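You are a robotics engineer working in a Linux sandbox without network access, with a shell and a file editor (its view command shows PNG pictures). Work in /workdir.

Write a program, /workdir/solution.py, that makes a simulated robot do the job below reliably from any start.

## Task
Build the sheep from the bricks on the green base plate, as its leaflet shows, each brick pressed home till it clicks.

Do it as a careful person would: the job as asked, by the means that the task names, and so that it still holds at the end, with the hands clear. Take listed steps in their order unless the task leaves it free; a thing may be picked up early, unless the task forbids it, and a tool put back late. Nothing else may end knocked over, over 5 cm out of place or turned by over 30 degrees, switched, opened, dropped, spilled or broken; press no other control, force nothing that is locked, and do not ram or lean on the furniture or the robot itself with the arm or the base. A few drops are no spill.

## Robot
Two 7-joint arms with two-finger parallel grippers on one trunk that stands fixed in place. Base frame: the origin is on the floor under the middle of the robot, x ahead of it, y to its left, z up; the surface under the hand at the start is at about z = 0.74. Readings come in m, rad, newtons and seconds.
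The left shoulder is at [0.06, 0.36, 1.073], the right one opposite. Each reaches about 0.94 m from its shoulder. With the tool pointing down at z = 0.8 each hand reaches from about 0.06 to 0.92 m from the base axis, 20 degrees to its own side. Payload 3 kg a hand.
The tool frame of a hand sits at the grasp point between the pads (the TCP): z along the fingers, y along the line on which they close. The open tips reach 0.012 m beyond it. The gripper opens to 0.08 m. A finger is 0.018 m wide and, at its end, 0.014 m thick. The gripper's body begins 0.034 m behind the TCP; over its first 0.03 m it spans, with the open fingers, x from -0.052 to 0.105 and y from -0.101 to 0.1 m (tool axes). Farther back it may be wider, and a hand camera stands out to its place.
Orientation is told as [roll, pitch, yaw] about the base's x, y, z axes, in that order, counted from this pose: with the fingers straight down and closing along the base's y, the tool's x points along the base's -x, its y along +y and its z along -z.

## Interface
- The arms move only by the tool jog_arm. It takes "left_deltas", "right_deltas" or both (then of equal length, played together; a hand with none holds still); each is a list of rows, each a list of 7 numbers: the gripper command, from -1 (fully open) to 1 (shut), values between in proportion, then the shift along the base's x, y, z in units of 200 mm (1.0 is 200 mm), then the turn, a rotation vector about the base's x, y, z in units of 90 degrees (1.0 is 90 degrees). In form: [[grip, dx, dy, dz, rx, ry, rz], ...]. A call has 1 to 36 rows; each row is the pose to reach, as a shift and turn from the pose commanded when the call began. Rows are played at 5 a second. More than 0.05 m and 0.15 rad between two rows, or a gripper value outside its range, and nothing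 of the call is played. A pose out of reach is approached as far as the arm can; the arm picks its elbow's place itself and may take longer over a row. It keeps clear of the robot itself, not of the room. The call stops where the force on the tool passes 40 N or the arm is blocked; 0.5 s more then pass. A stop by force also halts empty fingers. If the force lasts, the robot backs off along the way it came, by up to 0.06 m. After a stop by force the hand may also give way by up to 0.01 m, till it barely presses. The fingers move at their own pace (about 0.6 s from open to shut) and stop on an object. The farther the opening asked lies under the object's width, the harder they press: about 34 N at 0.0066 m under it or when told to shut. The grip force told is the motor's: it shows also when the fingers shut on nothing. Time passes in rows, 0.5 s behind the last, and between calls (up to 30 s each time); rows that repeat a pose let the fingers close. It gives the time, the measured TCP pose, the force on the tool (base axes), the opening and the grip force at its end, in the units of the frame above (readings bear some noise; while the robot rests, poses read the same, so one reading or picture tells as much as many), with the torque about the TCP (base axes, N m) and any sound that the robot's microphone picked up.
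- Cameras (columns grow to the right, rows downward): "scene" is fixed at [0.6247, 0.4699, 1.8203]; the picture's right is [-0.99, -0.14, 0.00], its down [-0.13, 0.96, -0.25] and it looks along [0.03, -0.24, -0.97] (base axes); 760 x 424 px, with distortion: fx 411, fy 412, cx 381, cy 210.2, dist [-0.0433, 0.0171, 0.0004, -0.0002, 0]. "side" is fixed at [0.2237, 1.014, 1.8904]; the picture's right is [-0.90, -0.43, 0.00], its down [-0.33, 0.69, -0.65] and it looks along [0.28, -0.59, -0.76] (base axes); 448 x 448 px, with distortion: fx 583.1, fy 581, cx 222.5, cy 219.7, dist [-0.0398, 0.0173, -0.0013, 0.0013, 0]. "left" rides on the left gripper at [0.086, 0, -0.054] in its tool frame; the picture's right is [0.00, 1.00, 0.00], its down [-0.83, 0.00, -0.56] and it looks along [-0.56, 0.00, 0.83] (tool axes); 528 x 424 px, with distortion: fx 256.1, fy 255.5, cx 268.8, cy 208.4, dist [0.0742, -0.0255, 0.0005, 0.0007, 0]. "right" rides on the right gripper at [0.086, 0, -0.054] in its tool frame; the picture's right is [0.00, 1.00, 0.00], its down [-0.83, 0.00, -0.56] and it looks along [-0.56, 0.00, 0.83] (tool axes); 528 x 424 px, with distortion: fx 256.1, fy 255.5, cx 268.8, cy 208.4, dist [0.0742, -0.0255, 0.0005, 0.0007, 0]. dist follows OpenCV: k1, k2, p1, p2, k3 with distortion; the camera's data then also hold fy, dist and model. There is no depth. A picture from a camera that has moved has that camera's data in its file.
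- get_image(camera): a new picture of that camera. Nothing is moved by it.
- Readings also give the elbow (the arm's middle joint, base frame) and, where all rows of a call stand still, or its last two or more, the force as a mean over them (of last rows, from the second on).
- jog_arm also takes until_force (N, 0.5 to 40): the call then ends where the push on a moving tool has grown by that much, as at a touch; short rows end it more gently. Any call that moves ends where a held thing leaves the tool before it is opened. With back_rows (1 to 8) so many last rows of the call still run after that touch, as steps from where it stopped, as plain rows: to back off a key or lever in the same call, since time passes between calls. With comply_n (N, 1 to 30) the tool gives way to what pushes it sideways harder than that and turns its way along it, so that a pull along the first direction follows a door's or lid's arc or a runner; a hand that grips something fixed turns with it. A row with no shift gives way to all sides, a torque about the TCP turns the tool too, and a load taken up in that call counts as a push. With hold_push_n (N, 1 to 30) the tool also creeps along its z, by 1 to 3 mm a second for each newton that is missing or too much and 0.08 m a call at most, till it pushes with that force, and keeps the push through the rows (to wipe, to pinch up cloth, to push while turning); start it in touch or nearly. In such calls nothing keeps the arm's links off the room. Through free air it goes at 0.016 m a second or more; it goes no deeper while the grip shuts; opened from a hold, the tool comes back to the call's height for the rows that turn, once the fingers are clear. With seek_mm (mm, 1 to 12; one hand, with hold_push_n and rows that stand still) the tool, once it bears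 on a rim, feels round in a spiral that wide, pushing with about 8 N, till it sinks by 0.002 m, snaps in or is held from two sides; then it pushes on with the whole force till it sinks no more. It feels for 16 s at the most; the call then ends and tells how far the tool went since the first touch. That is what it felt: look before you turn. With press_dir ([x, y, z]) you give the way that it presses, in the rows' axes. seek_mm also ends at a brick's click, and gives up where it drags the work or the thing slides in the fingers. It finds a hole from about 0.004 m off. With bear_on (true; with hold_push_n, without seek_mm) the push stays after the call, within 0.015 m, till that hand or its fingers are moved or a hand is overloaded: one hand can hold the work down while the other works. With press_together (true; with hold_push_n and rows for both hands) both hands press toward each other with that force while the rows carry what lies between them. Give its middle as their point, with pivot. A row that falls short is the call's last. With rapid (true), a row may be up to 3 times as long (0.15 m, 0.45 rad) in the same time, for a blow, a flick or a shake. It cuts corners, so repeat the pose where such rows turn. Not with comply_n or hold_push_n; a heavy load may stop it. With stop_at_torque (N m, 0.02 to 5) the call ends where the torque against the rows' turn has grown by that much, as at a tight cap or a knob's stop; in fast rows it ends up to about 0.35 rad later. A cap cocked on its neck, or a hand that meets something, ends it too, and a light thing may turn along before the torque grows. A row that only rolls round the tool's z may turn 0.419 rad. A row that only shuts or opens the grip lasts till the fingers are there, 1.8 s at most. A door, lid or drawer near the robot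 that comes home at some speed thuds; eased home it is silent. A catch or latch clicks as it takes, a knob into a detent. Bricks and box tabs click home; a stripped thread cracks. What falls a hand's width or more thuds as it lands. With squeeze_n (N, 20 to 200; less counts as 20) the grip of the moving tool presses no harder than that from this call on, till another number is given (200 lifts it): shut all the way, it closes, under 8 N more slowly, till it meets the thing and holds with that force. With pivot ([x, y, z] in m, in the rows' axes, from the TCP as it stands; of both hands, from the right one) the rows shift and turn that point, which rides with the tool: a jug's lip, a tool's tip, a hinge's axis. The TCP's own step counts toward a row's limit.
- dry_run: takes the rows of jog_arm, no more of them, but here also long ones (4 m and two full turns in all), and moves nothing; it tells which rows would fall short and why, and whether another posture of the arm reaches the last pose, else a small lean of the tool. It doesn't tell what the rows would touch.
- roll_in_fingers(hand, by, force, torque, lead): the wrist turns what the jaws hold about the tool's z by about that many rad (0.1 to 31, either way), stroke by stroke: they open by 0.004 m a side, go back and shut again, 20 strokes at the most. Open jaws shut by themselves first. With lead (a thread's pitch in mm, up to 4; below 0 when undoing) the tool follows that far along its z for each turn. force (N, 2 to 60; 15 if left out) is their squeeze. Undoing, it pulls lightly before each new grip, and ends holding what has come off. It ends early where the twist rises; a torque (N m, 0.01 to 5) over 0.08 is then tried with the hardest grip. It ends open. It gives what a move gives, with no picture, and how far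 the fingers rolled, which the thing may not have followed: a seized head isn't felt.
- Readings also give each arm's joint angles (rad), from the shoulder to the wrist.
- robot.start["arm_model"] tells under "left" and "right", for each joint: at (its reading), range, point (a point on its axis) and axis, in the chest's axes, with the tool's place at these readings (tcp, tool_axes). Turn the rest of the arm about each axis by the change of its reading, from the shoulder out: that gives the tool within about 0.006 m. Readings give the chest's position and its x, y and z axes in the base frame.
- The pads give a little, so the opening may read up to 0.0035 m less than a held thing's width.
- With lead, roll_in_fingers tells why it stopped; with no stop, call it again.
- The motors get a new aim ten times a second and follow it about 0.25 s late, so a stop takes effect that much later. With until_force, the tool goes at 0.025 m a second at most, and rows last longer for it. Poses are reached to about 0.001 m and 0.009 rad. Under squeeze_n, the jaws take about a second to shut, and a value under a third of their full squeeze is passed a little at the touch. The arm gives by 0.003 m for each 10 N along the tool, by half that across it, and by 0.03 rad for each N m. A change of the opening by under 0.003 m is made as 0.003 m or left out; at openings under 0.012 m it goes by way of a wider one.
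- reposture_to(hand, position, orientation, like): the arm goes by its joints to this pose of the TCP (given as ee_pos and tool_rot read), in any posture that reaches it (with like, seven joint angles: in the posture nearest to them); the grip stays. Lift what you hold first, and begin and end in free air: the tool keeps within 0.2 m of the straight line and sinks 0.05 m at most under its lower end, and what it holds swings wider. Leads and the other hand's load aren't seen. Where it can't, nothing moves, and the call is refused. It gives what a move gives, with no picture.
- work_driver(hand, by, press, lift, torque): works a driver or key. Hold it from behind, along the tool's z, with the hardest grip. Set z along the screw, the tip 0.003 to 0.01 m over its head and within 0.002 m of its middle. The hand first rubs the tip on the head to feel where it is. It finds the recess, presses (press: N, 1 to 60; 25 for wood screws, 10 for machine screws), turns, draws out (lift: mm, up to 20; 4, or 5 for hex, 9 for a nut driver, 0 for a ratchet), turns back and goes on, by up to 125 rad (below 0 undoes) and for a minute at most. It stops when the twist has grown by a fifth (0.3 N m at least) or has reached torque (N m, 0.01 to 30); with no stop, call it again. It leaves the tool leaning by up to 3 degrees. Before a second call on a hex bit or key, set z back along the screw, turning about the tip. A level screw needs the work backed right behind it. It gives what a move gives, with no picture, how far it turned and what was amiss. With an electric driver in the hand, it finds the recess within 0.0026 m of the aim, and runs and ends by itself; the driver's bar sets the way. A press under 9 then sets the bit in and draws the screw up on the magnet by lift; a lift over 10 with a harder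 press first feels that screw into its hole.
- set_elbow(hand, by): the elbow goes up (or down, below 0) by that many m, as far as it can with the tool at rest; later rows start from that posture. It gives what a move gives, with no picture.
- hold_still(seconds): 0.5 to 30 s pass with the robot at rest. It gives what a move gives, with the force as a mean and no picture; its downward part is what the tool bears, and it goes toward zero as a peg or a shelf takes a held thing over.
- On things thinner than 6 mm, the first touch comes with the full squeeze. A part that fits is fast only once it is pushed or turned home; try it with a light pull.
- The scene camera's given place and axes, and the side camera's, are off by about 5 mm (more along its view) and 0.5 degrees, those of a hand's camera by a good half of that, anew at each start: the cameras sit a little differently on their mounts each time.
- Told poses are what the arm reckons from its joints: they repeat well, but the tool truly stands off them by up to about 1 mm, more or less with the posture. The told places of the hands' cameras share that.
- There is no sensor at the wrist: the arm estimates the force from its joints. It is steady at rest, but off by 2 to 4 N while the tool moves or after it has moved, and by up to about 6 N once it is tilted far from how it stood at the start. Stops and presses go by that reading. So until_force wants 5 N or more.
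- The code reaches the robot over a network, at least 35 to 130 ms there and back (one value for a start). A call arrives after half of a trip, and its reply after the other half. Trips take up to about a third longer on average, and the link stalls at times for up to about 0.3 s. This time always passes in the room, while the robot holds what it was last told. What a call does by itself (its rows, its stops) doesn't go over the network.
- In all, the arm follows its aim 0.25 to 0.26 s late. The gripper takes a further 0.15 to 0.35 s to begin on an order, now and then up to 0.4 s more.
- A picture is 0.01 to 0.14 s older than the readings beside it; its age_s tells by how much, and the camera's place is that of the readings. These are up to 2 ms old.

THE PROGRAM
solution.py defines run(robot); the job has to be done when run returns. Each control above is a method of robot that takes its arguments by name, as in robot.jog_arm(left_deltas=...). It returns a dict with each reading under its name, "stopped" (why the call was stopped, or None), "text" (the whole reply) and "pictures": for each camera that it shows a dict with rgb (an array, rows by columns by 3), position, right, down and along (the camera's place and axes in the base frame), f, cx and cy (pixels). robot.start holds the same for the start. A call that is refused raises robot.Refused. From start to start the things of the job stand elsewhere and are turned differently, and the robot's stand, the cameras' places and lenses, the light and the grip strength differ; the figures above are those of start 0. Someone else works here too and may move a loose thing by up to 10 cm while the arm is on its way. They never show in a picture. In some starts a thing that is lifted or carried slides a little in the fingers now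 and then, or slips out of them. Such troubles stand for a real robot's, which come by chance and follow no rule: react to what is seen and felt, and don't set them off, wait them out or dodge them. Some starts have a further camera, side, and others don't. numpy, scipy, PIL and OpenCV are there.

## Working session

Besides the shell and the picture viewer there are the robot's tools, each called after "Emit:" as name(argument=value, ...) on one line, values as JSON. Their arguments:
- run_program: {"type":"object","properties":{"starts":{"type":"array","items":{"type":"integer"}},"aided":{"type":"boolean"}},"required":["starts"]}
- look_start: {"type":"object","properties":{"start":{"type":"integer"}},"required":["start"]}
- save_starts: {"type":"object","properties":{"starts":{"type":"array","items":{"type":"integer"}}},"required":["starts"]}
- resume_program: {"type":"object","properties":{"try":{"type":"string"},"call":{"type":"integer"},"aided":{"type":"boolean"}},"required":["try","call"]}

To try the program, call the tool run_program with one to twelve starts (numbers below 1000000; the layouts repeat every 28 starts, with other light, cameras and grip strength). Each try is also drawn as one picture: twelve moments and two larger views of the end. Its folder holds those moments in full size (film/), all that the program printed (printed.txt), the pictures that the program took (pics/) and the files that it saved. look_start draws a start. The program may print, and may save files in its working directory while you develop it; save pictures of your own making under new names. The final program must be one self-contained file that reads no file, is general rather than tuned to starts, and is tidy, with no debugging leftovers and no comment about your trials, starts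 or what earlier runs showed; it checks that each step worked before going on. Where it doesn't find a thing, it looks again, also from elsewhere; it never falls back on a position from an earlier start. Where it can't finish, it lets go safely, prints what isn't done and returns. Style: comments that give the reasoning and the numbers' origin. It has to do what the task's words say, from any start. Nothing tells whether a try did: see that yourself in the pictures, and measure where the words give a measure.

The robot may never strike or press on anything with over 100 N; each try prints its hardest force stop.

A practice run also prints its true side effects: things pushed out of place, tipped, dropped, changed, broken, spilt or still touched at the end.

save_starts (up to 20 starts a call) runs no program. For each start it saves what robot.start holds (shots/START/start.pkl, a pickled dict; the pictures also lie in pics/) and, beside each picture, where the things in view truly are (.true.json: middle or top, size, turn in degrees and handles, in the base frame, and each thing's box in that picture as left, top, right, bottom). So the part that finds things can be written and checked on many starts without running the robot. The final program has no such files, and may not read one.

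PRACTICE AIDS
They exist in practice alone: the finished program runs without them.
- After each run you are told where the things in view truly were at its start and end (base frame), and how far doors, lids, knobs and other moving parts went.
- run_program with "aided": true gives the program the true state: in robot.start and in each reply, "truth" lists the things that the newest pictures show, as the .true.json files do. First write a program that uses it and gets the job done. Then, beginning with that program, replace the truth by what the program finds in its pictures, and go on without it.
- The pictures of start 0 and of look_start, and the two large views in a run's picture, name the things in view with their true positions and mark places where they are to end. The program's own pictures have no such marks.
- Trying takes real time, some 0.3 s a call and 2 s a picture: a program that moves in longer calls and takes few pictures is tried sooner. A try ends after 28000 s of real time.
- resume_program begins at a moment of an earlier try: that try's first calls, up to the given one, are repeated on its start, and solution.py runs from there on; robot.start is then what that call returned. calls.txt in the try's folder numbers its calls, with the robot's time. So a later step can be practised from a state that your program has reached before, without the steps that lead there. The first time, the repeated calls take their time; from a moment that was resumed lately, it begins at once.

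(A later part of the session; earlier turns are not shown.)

```bash
cd /workdir && ls -la . src && wc -l src/* && cat build.sh
```

```text
.:
total 824
drwxr-xr-x  8 agent agent   4096 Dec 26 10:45 .
drwxr-xr-x 22 root  root    4096 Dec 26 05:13 ..
-rw-r--r--  1 agent agent 151162 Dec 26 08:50 bias.pkl
-rw-r--r--  1 agent agent 192389 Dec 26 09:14 bias2.pkl
-rwxr-xr-x  1 agent agent    234 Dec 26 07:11 build.sh
-rw-r--r--  1 agent agent   1644 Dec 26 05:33 dev.py
-rw-r--r--  1 agent agent   4974 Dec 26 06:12 exp1.py
-rw-r--r--  1 agent agent   2305 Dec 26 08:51 exp2.py
-rw-r--r--  1 agent agent   1163 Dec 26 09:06 exp3.py
-rw-r--r--  1 agent agent   1583 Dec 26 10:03 exp4.py
-rw-r--r--  1 agent agent  80736 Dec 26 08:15 feat.pkl
-rw-r--r--  1 agent agent   4967 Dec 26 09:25 harness.py
-rw-r--r--  1 agent agent   1296 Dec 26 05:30 kin.py
-rw-r--r--  1 agent agent 102500 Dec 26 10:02 main.py
-rw-r--r--  1 agent agent    591 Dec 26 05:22 mont.py
-rw-r--r--  1 agent agent    469 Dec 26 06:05 mounts.pkl
drwxr-xr-x  2 agent agent   4096 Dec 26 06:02 pics
drwxr-xr-x 49 agent agent   4096 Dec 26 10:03 runs
drwxr-xr-x 34 agent agent   4096 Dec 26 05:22 shots
-rw-r--r--  1 agent agent 104083 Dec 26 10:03 solution.py
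drwxr-xr-x  2 agent agent   4096 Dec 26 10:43 src
drwxr-xr-x  2 agent agent   4096 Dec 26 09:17 src_ctx4
drwxr-xr-x  3 agent agent   4096 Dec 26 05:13 start0
-rw-r--r--  1 agent agent    173 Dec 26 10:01 sub.py
-rw-r--r--  1 agent agent   1794 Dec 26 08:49 t_bias.py
-rw-r--r--  1 agent agent   1809 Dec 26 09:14 t_bias2.py
-rw-r--r--  1 agent agent   1109 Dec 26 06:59 t_blk.py
-rw-r--r--  1 agent agent   1550 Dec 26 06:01 t_cal.py
-rw-r--r--  1 agent agent   2010 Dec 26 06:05 t_cal2.py
-rw-r--r--  1 agent agent    980 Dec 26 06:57 t_col.py
-rw-r--r--  1 agent agent   2267 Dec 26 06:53 t_const.py
-rw-r--r--  1 agent agent   1617 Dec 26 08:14 t_dbg.py
-rw-r--r--  1 agent agent   2037 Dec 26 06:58 t_det.py
-rw-r--r--  1 agent agent   1518 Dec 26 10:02 t_fall.py
-rw-r--r--  1 agent agent   1565 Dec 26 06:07 t_far.py
-rw-r--r--  1 agent agent   2567 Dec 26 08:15 t_feat.py
-rw-r--r--  1 agent agent   1015 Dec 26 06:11 t_fing.py
-rw-r--r--  1 agent agent    238 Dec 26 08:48 t_h.py
-rw-r--r--  1 agent agent    621 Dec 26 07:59 t_lost.py
-rw-r--r--  1 agent agent   1135 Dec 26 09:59 t_map.py
-rw-r--r--  1 agent agent   2978 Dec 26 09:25 t_plan.py
-rw-r--r--  1 agent agent   1321 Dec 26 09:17 t_plate.py
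-rw-r--r--  1 agent agent   2136 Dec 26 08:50 t_press.py
-rw-r--r--  1 agent agent   1310 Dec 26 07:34 t_replay.py
-rw-r--r--  1 agent agent   1153 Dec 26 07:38 t_sl.py
-rw-r--r--  1 agent agent    828 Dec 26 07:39 t_sl2.py
-rw-r--r--  1 agent agent    824 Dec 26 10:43 t_snag.py
-rw-r--r--  1 agent agent   2272 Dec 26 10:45 t_wrist.py
-rw-r--r--  1 agent agent    452 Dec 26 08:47 t_y.py
-rw-r--r--  1 agent agent   1191 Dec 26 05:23 util.py
-rw-r--r--  1 agent agent   1662 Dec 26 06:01 viz.py

src:
total 116
drwxr-xr-x 2 agent agent  4096 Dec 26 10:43 .
drwxr-xr-x 8 agent agent  4096 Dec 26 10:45 ..
-rw-r--r-- 1 agent agent 13933 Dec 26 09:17 a_geom.py
-rw-r--r-- 1 agent agent 11136 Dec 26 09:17 b_view.py
-rw-r--r-- 1 agent agent  9782 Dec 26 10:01 c_hand.py
-rw-r--r-- 1 agent agent 11774 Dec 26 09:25 d_find.py
-rw-r--r-- 1 agent agent  7255 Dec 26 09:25 e_table.py
-rw-r--r-- 1 agent agent 13233 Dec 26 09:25 f_plan.py
-rw-r--r-- 1 agent agent  6028 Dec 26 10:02 f_stray.py
-rw-r--r-- 1 agent agent 24342 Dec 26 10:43 g_job.py
  314 src/a_geom.py
  228 src/b_view.py
  208 src/c_hand.py
  217 src/d_find.py
  132 src/e_table.py
  234 src/f_plan.py
  109 src/f_stray.py
  502 src/g_job.py
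 1944 total
#!/bin/bash
cd /workdir; cat src/*.py harness.py > main.py
if [ "$1" = final ]; then cat src/*.py | grep -v '#DEV$' > solution.py; else cp main.py solution.py; fi
if [ "$1" = prep ]; then echo "ONLY_PREPARE = True" >> solution.py; fi
```

```bash
cd /workdir && cat src/a_geom.py src/b_view.py
```

```text
import contextlib
import functools
import itertools
import re

import cv2
import numpy as np
from scipy.spatial import ConvexHull
from scipy.spatial.transform import Rotation

# ----------------------------------------------------------------------------
# Frames (4 x 4 matrices; metres and radians throughout)
# ----------------------------------------------------------------------------


def frame(xyz=(0, 0, 0), turn=(0, 0, 0)):
    """A frame from its origin and a rotation vector."""
    t = np.eye(4)
    t[:3, :3] = cv2.Rodrigues(np.array(turn, float))[0]
    t[:3, 3] = xyz
    return t


def flat(x, y, z, yaw):
    return frame((x, y, z), (0, 0, yaw))


def inverse(t):
    r = np.eye(4)
    r[:3, :3] = t[:3, :3].T
    r[:3, 3] = -t[:3, :3].T @ t[:3, 3]
    return r


def apply(t, points):
    return np.asarray(points) @ t[:3, :3].T + t[:3, 3]


def rotvec(t):
    return Rotation.from_matrix(t[:3, :3]).as_rotvec()


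def yaw_of(t):
    return np.arctan2(t[1, 0], t[0, 0])


def wrap(angle, period=2 * np.pi):
    return (angle + period / 2) % period - period / 2


def raised(t, height):
    return frame((0, 0, height)) @ t


def box(x, y, z):
    """Corners of a box from its (low, high) extents."""
    return np.array(list(itertools.product(x, y, z)), float)


class Solid:
    """A convex body: its corners and the planes that bound it."""

    def __init__(self, corners, planes=None):
        self.corners = np.asarray(corners, float)
        if planes is None:
            planes = np.unique(ConvexHull(self.corners).equations.round(7), axis=0)
        self.planes = planes

    def moved(self, t):
        return Solid(apply(t, self.corners), self.planes @ inverse(t))

    def surface(self, spacing):
        """Points spread over its faces."""
        axes = [np.linspace(low, high, int((high - low) / spacing) + 2)
                for low, high in zip(self.corners.min(axis=0), self.corners.max(axis=0))]
        grid = np.stack(np.meshgrid(*axes), axis=-1).reshape(-1, 3)
        return np.vstack([self.corners, grid[np.abs(self.depth(grid)) < spacing / 3]])

    def lift_needed(self, points, margin):
        """How far the points must rise to pass over the body, grown by margin."""
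        low, high = self.corners.min(axis=0) - margin, self.corners.max(axis=0) + margin
        points = points[(points < high).all(axis=1) & (points[:, :2] > low[:2]).all(axis=1)]
        planes = self.planes[self.planes[:, 2] > -0.01]
        within = margin - points @ planes[:, :3].T - planes[:, 3]
        return (within / np.maximum(planes[:, 2], 1e-6)).min(axis=1).max(initial=0.0)

    def heights_at(self, x, y):
        """Where a plumb line enters the body from below, and where it leaves it."""
        planes = self.planes[np.abs(self.planes[:, 2]) > 0.01]
        z = -planes @ (x, y, 0, 1) / planes[:, 2]
        return z[planes[:, 2] < 0].max(), z[planes[:, 2] > 0].min()

    def depth(self, points):
        """How deep each point lies inside the body; below 0 outside."""
        return -(points @ self.planes[:, :3].T + self.planes[:, 3]).max(axis=-1)

    def hides(self, points, eye, margin):
        """Which points the body, grown by margin, hides from the eye."""
        out = points @ self.planes[:, :3].T + self.planes[:, 3] - margin
        rate = (eye - points) @ self.planes[:, :3].T
        cross = -out / np.where(np.abs(rate) < 1e-12, 1e-12, rate)
        enter = np.where(rate < 0, cross, 0).max(axis=1)
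        leave = np.where(rate >= 0, cross, 1).min(axis=1)
        return np.maximum(enter, 0) < leave


# ----------------------------------------------------------------------------
# The bricks
# ----------------------------------------------------------------------------

TABLE = 0.74          # the height of its top
PITCH = 0.016         # from stud to stud
LAYER = 0.0064        # a plate's height; a brick has three
PLAY = 0.00027        # a bevelled wall shows this far inside the stud grid
STUD_HEIGHT = 0.004
STUD_RADIUS = 0.0047
HOLE_RADIUS = 0.00285
SLOPE_LIP = 0.007     # the upright strip at the foot of a slope


class Model:
    """Bodies, studs and the edges a camera can see, in a frame of their own.

    Each row of edges is one sample: its point, its tangent, and 1 if the edge is
    known to be darker on its inner side, as the rim of a stud's hole is.
    """

    def __init__(self, solids, studs, edges):
        self.solids, self.studs, self.edges = solids, studs, edges

    def moved(self, t):
        edges = np.c_[apply(t, self.edges[:, :3]), self.edges[:, 3:6] @ t[:3, :3].T, self.edges[:, 6]]
        return Model([s.moved(t) for s in self.solids], apply(t, self.studs), edges)

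    def __add__(self, other):
        return Model(self.solids + other.solids, np.vstack([self.studs, other.studs]),
                     np.vstack([self.edges, other.edges]))

    def seen_edges(self, eye, blockers=()):
        """The edge samples in sight of the eye; blockers are other solids."""
        edges = self.edges
        for solids, margin in ((self.solids, -0.00015), (blockers, 0.0005)):
            for solid in solids:
                edges = edges[~solid.hides(edges[:, :3], eye, margin)]
        # A stud's hole shows only from above it.
        sight = eye - edges[:, :3]
        shown = (edges[:, 6] == 0) | (sight[:, 2] > 0.15 * np.linalg.norm(sight, axis=1))
        edges, sight = edges[shown], sight[shown]
        # A stud hides a point if the line of sight passes it below its top.
        if len(self.studs) and len(edges) and sight[:, 2].min() > 0:
            run = sight[:, None, :2] / sight[:, None, 2:]
            away = self.studs[None] - edges[:, None, :3]
            rise = (away[..., :2] * run).sum(-1) / np.maximum((run ** 2).sum(-1), 1e-9)
            top = away[..., 2] + STUD_HEIGHT
            rise = np.clip(rise, np.maximum(away[..., 2], 0), top)
            miss = np.linalg.norm(away[..., :2] - run * rise[..., None], axis=-1)
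            edges = edges[~((miss < STUD_RADIUS + 0.0003) & (top > 0.0005)).any(axis=1)]
        return edges


def line_samples(a, b, dark=False):
    """A sample each millimetre, sparing the corners, where edges meet."""
    a, b = np.array(a, float), np.array(b, float)
    length = np.linalg.norm(b - a)
    along = np.arange(0.001, length - 0.0008, 0.001)[:, None]
    way = (b - a) / length
    return np.c_[a + along * way, np.tile([*way, dark], (len(along), 1))]


def circle_samples(middle, radius, count, dark=False):
    angle = (np.arange(count) + 0.5) * 2 * np.pi / count
    cos, sin, zero = np.cos(angle), np.sin(angle), np.zeros(count)
    return np.c_[middle + radius * np.c_[cos, sin, zero], -sin, cos, zero, zero + dark]


class Shape:
    """A kind of brick. Its frame sits in the middle of its underside, x along
    its length; a slope falls toward +x."""

    def __init__(self, long, wide, layers, form="box"):
        self.form, self.height = form, layers * LAYER
        self.half = np.array([long, wide]) * PITCH / 2 - PLAY
        self.size = np.array([*2 * self.half, self.height + STUD_HEIGHT])
        self.middle = np.array([0, 0, self.size[2] / 2])
        # The turn after which the shape looks the same again.
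        self.period = 2 * np.pi / (1 if form == "slope" else 4 if long == wide else 2)
        (hx, hy), h = self.half, self.height
        columns = (np.arange(long) - (long - 1) / 2) * PITCH
        rows = (np.arange(wide) - (wide - 1) / 2) * PITCH
        if form == "round":
            edges = [circle_samples((0, 0, z), hx, 96) for z in (0, h)]
            corners = np.vstack([circle_samples((0, 0, z), hx, 24)[:, :3] for z in (0, h)])
        else:
            side = [(-hx, 0), (hx, 0), (hx, h), (-hx, h)]
            if form == "slope":
                side[2:3] = [(hx, SLOPE_LIP), (0, h)]
                columns = columns[:1]
            corners = [(x, y, z) for x, z in side for y in (-hy, hy)]
            edges = [line_samples((x, -hy, z), (x, hy, z)) for x, z in side]
            for (x0, z0), (x1, z1) in zip(side, side[1:] + side[:1]):
                edges += [line_samples((x0, y, z0), (x1, y, z1)) for y in (-hy, hy)]
        studs = np.array([(x, y, h) for x in columns for y in rows])
        edges += [circle_samples(s + (0, 0, STUD_HEIGHT), HOLE_RADIUS, 16, True) for s in studs]
        self.model = Model([Solid(corners)], studs, np.vstack(edges))
        ring = np.vstack([circle_samples((0, 0, z), STUD_RADIUS, 8)[:, :3]
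                          for z in (0, STUD_HEIGHT)])
        self.outlines = [self.model.solids[0].corners] + [s + ring for s in studs]
        self.hull = Solid(np.vstack(self.outlines))

    def between_walls(self, axis):
        """The part that lies between two opposite faces, where jaws can hold it. From
        front to back, that is no more of a slope than the strip at its foot."""
        extents = [(-self.half[0], self.half[0]), (-self.half[1], self.half[1]), (0, self.height)]
        if self.form == "slope" and axis == 0:
            extents[2] = (0, SLOPE_LIP)
        if self.form == "slope" and axis == 2:
            extents[0] = (-self.half[0], 0)
        return Solid(box(*extents))


BASE = Shape(10, 6, 1)
SHAPES = {
    "2x2 brick": Shape(2, 2, 3), "2x3 brick": Shape(3, 2, 3), "2x4 brick": Shape(4, 2, 3),
    "1x2 brick": Shape(2, 1, 3), "slope": Shape(2, 2, 3, "slope"),
    "round brick": Shape(2, 2, 3, "round"), "2x2 plate": Shape(2, 2, 1),
    "2x4 plate": Shape(4, 2, 1), "2x6 plate": Shape(6, 2, 1), "1x4 plate": Shape(4, 1, 1),
}


class Step:
    """One brick of the leaflet and its seat in the base plate's frame. Where it
    goes in beside another, aside is the way that leads off that one."""

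    def __init__(self, colour, shape, x, y, layer, quarter_turns=0, aside=(0, 0)):
        self.kind, self.shape = (colour, shape), SHAPES[shape]
        self.name, self.aside = f"{colour} {shape}", np.array([*aside, 0.0])
        self.seat = flat(x * PITCH, y * PITCH, (1 + layer) * LAYER, quarter_turns * np.pi / 2)

    def studs_under(self, studs):
        """Those of the studs that this brick sits on."""
        local = np.abs(apply(inverse(self.seat), studs))
        return studs[(local < [*self.shape.half, 0.001]).all(axis=1)]


# The leaflet's steps 2 to 10, in its order (step 1 is the base plate). A brick's
# middle is counted in studs from the plate's middle, x toward the sheep's head,
# and its underside in plate heights above the plate.
SHEEP = [
    Step("black", "2x2 brick", -2, 0, 0),                      # 2: hind legs
    Step("black", "2x2 brick", 2, 0, 0),                       #    forelegs
    Step("white", "2x6 plate", 0, 0, 3),                       # 3: belly
    Step("white", "2x4 brick", -2, 0, 4),                      # 4: lower body
    Step("white", "2x4 brick", 2, 0, 4, aside=(1, 0)),
    Step("white", "slope", -3, 0, 7, 2),                       # 5: rump
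    Step("white", "2x4 brick", 0, 0, 7, aside=(1, 0)),         #    upper body
    Step("white", "2x2 brick", 3, 0, 7, aside=(1, 0)),
    Step("white", "2x4 plate", 0, 0, 10),                      # 6: back
    Step("red", "2x2 plate", 3, 0, 10, aside=(1, 0)),          #    collar
    Step("black", "2x3 brick", 3.5, 0, 11),                    # 7: head
    Step("black", "1x4 plate", 2.5, 0, 14, 1),                 # 8: ears
    Step("black", "slope", 4, 0, 14, aside=(1, 0)),            #    face
    Step("white", "1x2 brick", 2.5, 0, 15, 1, aside=(-1, 0)),  # 9: tuft
    Step("yellow", "round brick", -4, -2, 0, aside=(0, -1)),   # 10: by the rump
]
KINDS = sorted({step.kind for step in SHEEP})
# BUILT[n] is the base plate with the first n bricks on it.
BUILT = list(itertools.accumulate((step.shape.model.moved(step.seat) for step in SHEEP),
                                  initial=BASE.model))


# ----------------------------------------------------------------------------
# The hand (tool axes: z along the fingers, y across the jaws, the camera at +x)
# ----------------------------------------------------------------------------

TIP = 0.012           # the fingertips reach this far beyond the tool's origin
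FULL_OPENING = 0.08
# The gripper's body, the camera, the box opposite it, and the wrist.
HAND_BODY = np.vstack([Solid(box(*extents)).surface(0.01) for extents in (
    ((-0.025, 0.025), (-0.101, 0.101), (-0.115, -0.034)),
    ((0.025, 0.105), (-0.017, 0.017), (-0.095, -0.054)),
    ((-0.052, -0.025), (-0.017, 0.017), (-0.095, -0.054)),
    ((-0.06, 0.06), (-0.06, 0.06), (-0.25, -0.115)))])


def finger_solids(opening):
    """Each finger as its pad and the shank that flares out above it."""
    solids = []
    for side in (-1, 1):
        y = side * (opening / 2 + np.array([0, 0.0145, 0.006, 0.011, 0.027]))
        solids.append(Solid(box((-0.009, 0.009), y[:2], (-0.007, TIP))))
        solids.append(Solid(np.vstack([box((-0.009, 0.009), (y[2], y[1]), (-0.006,)),
                                       box((-0.011, 0.011), y[3:], (-0.022, -0.04))])))
    return solids


@functools.lru_cache(maxsize=64)
def hand_points(opening):
    """Points all over the hand, to test it against what stands on the table."""
    return np.vstack([HAND_BODY, *(finger.surface(0.005) for finger in finger_solids(opening))])


def pad_edges(opening):
    """The outline of the dark rubber pads as the hand's camera sees it, run round
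    anticlockwise. The sizes are measured on the gripper."""
    half, top, end = 0.009, -0.006, 0.0089
    edges = []
    for side in (-1, 1):
        inner, back, side_back = side * (opening / 2 + np.array([0.002, 0.0085, 0.0094]))
        for a, b in (((half, inner, end), (half, side_back, end)),
                     ((half, side_back, end), (half, side_back, top)),
                     ((half, back, top), (-half, back, top)),
                     ((-half, back, top), (-half, inner, top))):
            edges.append(line_samples(*(a, b)[::-side], dark=True))
    return np.vstack(edges)


# ----------------------------------------------------------------------------
# Pictures, and fitting models to their edges
# ----------------------------------------------------------------------------


class View:
    """A picture with its camera's frame (x right, y down, z along the view)."""

    def __init__(self, picture, tool, mount, opening):
        self.tool, self.camera = tool, tool @ mount
        self.fingers = [solid.moved(tool) for solid in finger_solids(opening)]
        self.carried = []
        self.focal = np.array([picture["f"], picture.get("fy", picture["f"])])
        self.centre = np.array([picture["cx"], picture["cy"]])
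        self.dist = np.array(picture.get("dist", np.zeros(5)), float)
        self.image = cv2.GaussianBlur(np.asarray(picture["rgb"], np.float32), (0, 0), 0.7)
        self.size = np.array(self.image.shape[1::-1])

    @property
    def eye(self):
        return self.camera[:3, 3]

    def pixels(self, local):
        """Pixels of points given in the camera's frame (OpenCV's lens model)."""
        depth = np.maximum(local[..., 2], 1e-3)
        x, y = local[..., 0] / depth, local[..., 1] / depth
        k1, k2, p1, p2, k3 = self.dist
        # The polynomial folds back far outside the picture, so it is capped there.
        r2 = np.minimum(x * x + y * y, 2.0)
        radial = 1 + r2 * (k1 + r2 * (k2 + r2 * k3))
        bent = np.stack([x * radial + 2 * p1 * x * y + p2 * (r2 + 2 * x * x),
                         y * radial + 2 * p2 * x * y + p1 * (r2 + 2 * y * y)], axis=-1)
        return bent * self.focal + self.centre

    def project(self, points):
        return self.pixels(apply(inverse(self.camera), points))

    def inside(self, pixels, border=3):
        return ((pixels >= border) & (pixels <= self.size - 1 - border)).all(axis=-1)

    def on_level(self, pixels, z):
        """Where the pixels' lines of sight meet the height z."""
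        bent = ((np.asarray(pixels, float) - self.centre) / self.focal).reshape(-1, 1, 2)
        plain = cv2.undistortPoints(bent, np.eye(3), self.dist).reshape(-1, 2)
        rays = np.c_[plain, np.ones(len(plain))] @ self.camera[:3, :3].T
        return self.eye + rays * ((z - self.eye[2]) / np.minimum(rays[:, 2], -1e-3))[:, None]

    def edges_of(self, model, pose, blockers=()):
        """The edge samples of a model at this pose that the picture can show."""
        back = inverse(pose)
        others = [s.moved(back) for s in [*self.fingers, *blockers]]
        edges = model.seen_edges(apply(back, self.eye), others)
        return edges[self.inside(self.project(apply(pose, edges[:, :3])), 6)]

    def across(self, edges, to_camera):
        """Pixels of edge samples, and the directions across the edges there
        (outward on a circle seen from above)."""
        points, tangents = edges[:, :3], edges[:, 3:6]
        at = self.pixels(apply(to_camera, points))
        along = self.pixels(apply(to_camera, points + 1e-4 * tangents)) - at
        along /= np.maximum(np.linalg.norm(along, axis=1, keepdims=True), 1e-9)
        return at, np.c_[-along[:, 1], along[:, 0]]

    def contrast(self, at, normals, dark, reach):
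        """Offsets across each edge (pixels) and the colour's slope at them."""
        offsets = np.arange(-reach - 0.5, reach + 0.6, 0.5)
        spots = at[:, None] + normals[:, None] * offsets[:, None]
        sideways = 0.8 * np.c_[normals[:, 1], -normals[:, 0]][:, None]
        colour = sum(cv2.remap(self.image, (spots + k * sideways).astype(np.float32), None,
                               cv2.INTER_CUBIC, borderMode=cv2.BORDER_REPLICATE)
                     for k in (-1, 0, 1)) / 3
        return offsets[1:-1], steepness(colour[:, 2:] - colour[:, :-2], dark[:, None])


FAINT_EDGE = 5.0  # grey levels a pixel: some five times what the grain gives
# The share of a model's edges that is found. The right thing gives 0.5 to 0.8, and down
# to 0.3 where it is black on black or white on white; a wrong place gives about 0.2.
GOOD_FIT, POOR_FIT = 0.42, 0.27


def steepness(change, dark):
    """The size of a change of colour. Where the inner side is known to be dark,
    only a rise counts; that tells a hole's rim from the stud's outer edge."""
    fits = (dark == 0) | (change.sum(axis=-1) > 0)
    return np.linalg.norm(change, axis=-1) * fits


def sureness(slope):
    return slope ** 2 / (slope ** 2 + FAINT_EDGE ** 2)


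def edge_offsets(view, at, normals, dark, reach):
    """For each sample the offset to the clearest edge nearby, and how sure that is."""
    offsets, slope = view.contrast(at, normals, dark, np.ceil(reach) + 0.5)
    left, mid, right = slope[:, :-2], slope[:, 1:-1], slope[:, 2:]
    peak = (mid >= left) & (mid > right)
    bend = np.minimum(left - 2 * mid + right, -1e-6)
    where = offsets[1:-1] + np.clip(0.25 * (left - right) / bend, -0.25, 0.25)
    merit = peak * np.sqrt(mid) * sureness(mid) * np.exp(-(where / reach) ** 2)
    best = np.arange(len(at)), merit.argmax(axis=1)
    return where[best], (peak * sureness(mid))[best]


def fit_edges(terms, spread, reaches=(2, 1.5, 1, 1)):
    """Find the parameters that lay model edges on the edges of pictures.

    terms holds (view, edges, function from the parameters to the model's frame
    in the camera's). The parameters start at 0, and spread tells how far each
    is expected to stray from there. Each round seeks the edges within one of the
    reaches (pixels). Gives the parameters and the share of edge found.
    """
    spread = np.array(spread, float)
    x = np.zeros(len(spread))
    terms = [term for term in terms if len(term[1])]
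    if not terms:
        return x, 0.0
    for reach in reaches:
        rows, misses, weights = [], [], []
        for view, edges, to_camera in terms:
            now = to_camera(x)
            at, normals = view.across(edges, now)
            offset, sure = edge_offsets(view, at, normals, edges[:, 6], reach)
            row = np.zeros((len(at), len(x)))
            for k, nudge in enumerate(np.eye(len(x)) * 1e-5):
                nudged = to_camera(x + nudge)
                if not np.array_equal(nudged, now):
                    shift = view.pixels(apply(nudged, edges[:, :3])) - at
                    row[:, k] = (shift * normals).sum(axis=1) / 1e-5
            rows.append(row)
            misses.append(offset)
            weights.append(sure)
        rows, misses, weights = np.vstack(rows), np.hstack(misses), np.hstack(weights)
        change = np.zeros(len(x))
        for _ in range(6):
            # Cauchy weights shed samples that caught a wrong edge. A sample counts
            # as good to one pixel only, since its neighbours share its error.
            w = weights / (1 + ((misses - rows @ change) / (0.4 * reach)) ** 2)
            change = np.linalg.solve(rows.T @ (rows * w[:, None]) + np.diag(spread ** -2),
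                                     rows.T @ (w * misses) - x / spread ** 2)
        x += change
    return x, float(np.mean(weights * np.exp(-((misses - rows @ change) / 0.7) ** 2)))


def best_pose(view, edges, poses):
    """Of many poses of a model, the one whose edges meet the most contrast."""
    if len(edges) == 0:
        return poses[len(poses) // 2]
    edges = edges[np.random.default_rng(0).permutation(len(edges))[:400]]
    points = edges[:, :3]
    to_camera = inverse(view.camera) @ np.array(poses)
    _, normals = view.across(edges, to_camera[len(poses) // 2])
    at = view.pixels(points @ to_camera[:, :3, :3].transpose(0, 2, 1) + to_camera[:, None, :3, 3])
    ahead, behind = (cv2.remap(view.image, (at + k * normals).astype(np.float32), None,
                               cv2.INTER_LINEAR, borderMode=cv2.BORDER_REPLICATE)
                     for k in (0.7, -0.7))
    slope = steepness(ahead - behind, edges[:, 6]) / 1.4
    return poses[(slope / (slope + 2 * FAINT_EDGE)).mean(axis=1).argmax()]


def steps_within(limit, step):
    count = int(round(limit / step))
    return np.arange(-count, count + 1) * step


def slid(pose, x, y, yaw):
    """A pose shifted over the table and turned about its own origin."""
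    moved = frame(turn=(0, 0, yaw)) @ pose
    moved[:3, 3] = pose[:3, 3] + (x, y, 0)
    return moved


def fit_on_table(view, model, pose, shift=0.003, turn=0.05, blockers=()):
    """Refine the pose of a thing that lies on the table; gives it and its quality."""
    pixel = np.linalg.norm(view.eye - pose[:3, 3]) / view.focal[0]
    size = np.linalg.norm(model.edges[:, :2], axis=1).max()
    grid = steps_within(shift, max(pixel, shift / 8))
    turned = [slid(pose, 0, 0, yaw) for yaw in steps_within(turn, max(pixel / size, turn / 6))]
    shifts = np.zeros((len(grid) ** 2, 4, 4))
    shifts[:, :2, 3] = list(itertools.product(grid, grid))
    pose = best_pose(view, view.edges_of(model, pose, blockers),
                     (np.array(turned)[:, None] + shifts).reshape(-1, 4, 4))
    back = inverse(view.camera)
    x, quality = fit_edges([(view, view.edges_of(model, pose, blockers),
                             lambda x: back @ slid(pose, *x))], (0.005, 0.005, 0.2))
    return slid(pose, *x), quality


def fit_in_space(views, model, pose, spread, blockers=(), **options):
    """Refine a pose in all six ways; spread holds three shifts and three turns."""
    x, quality = fit_edges([(view, view.edges_of(model, pose, blockers),
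                             lambda x, seen=inverse(view.camera) @ pose: seen @ frame(x[:3], x[3:]))
                            for view in views], spread, **options)
    return pose @ frame(x[:3], x[3:]), quality


def told_camera(picture):
    u, _, vt = np.linalg.svd(np.array([picture[k] for k in ("right", "down", "along")]).T)
    camera = np.eye(4)
    camera[:3, :3], camera[:3, 3] = u @ vt, picture["position"]
    return camera


def fit_mount(view, opening):
    """Where the camera truly sits on the hand, from where it sees the pads.

    Its told place is off by some 3 mm and 0.3 degrees. The pads fix it best right
    between the jaws, which is where it matters. Gives the mount and its quality.
    """
    edges, grid = pad_edges(opening), steps_within(0.011, 0.0008)
    shifts = np.tile(np.eye(4), (len(grid) ** 3, 1, 1))
    shifts[:, :3, 3] = list(itertools.product(grid, grid, grid))
    seen = inverse(view.camera) @ best_pose(view, edges, view.tool @ shifts)
    x, quality = fit_edges([(view, edges, lambda x: frame(x[:3], x[3:]) @ seen)],
                           [0.003] * 6)
    return inverse(frame(x[:3], x[3:]) @ seen), quality


def level_mount(view, opening, model, plate):
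    """A better mount from the pads and the base plate together. The plate is
    wide and lies at a known height, so it tells the distance that the pads can't."""
    seen, lying = inverse(view.camera) @ view.tool, inverse(view.tool)
    x, _ = fit_edges([(view, pad_edges(opening), lambda x: seen @ frame(x[:3], x[3:6])),
                      (view, view.edges_of(model, plate),
                       lambda x: seen @ frame(x[:3], x[3:6]) @ lying @ slid(plate, *x[6:]))],
                     [0.003] * 6 + [0.005, 0.005, 0.1])
    return inverse(seen @ frame(x[:3], x[3:6]))
```

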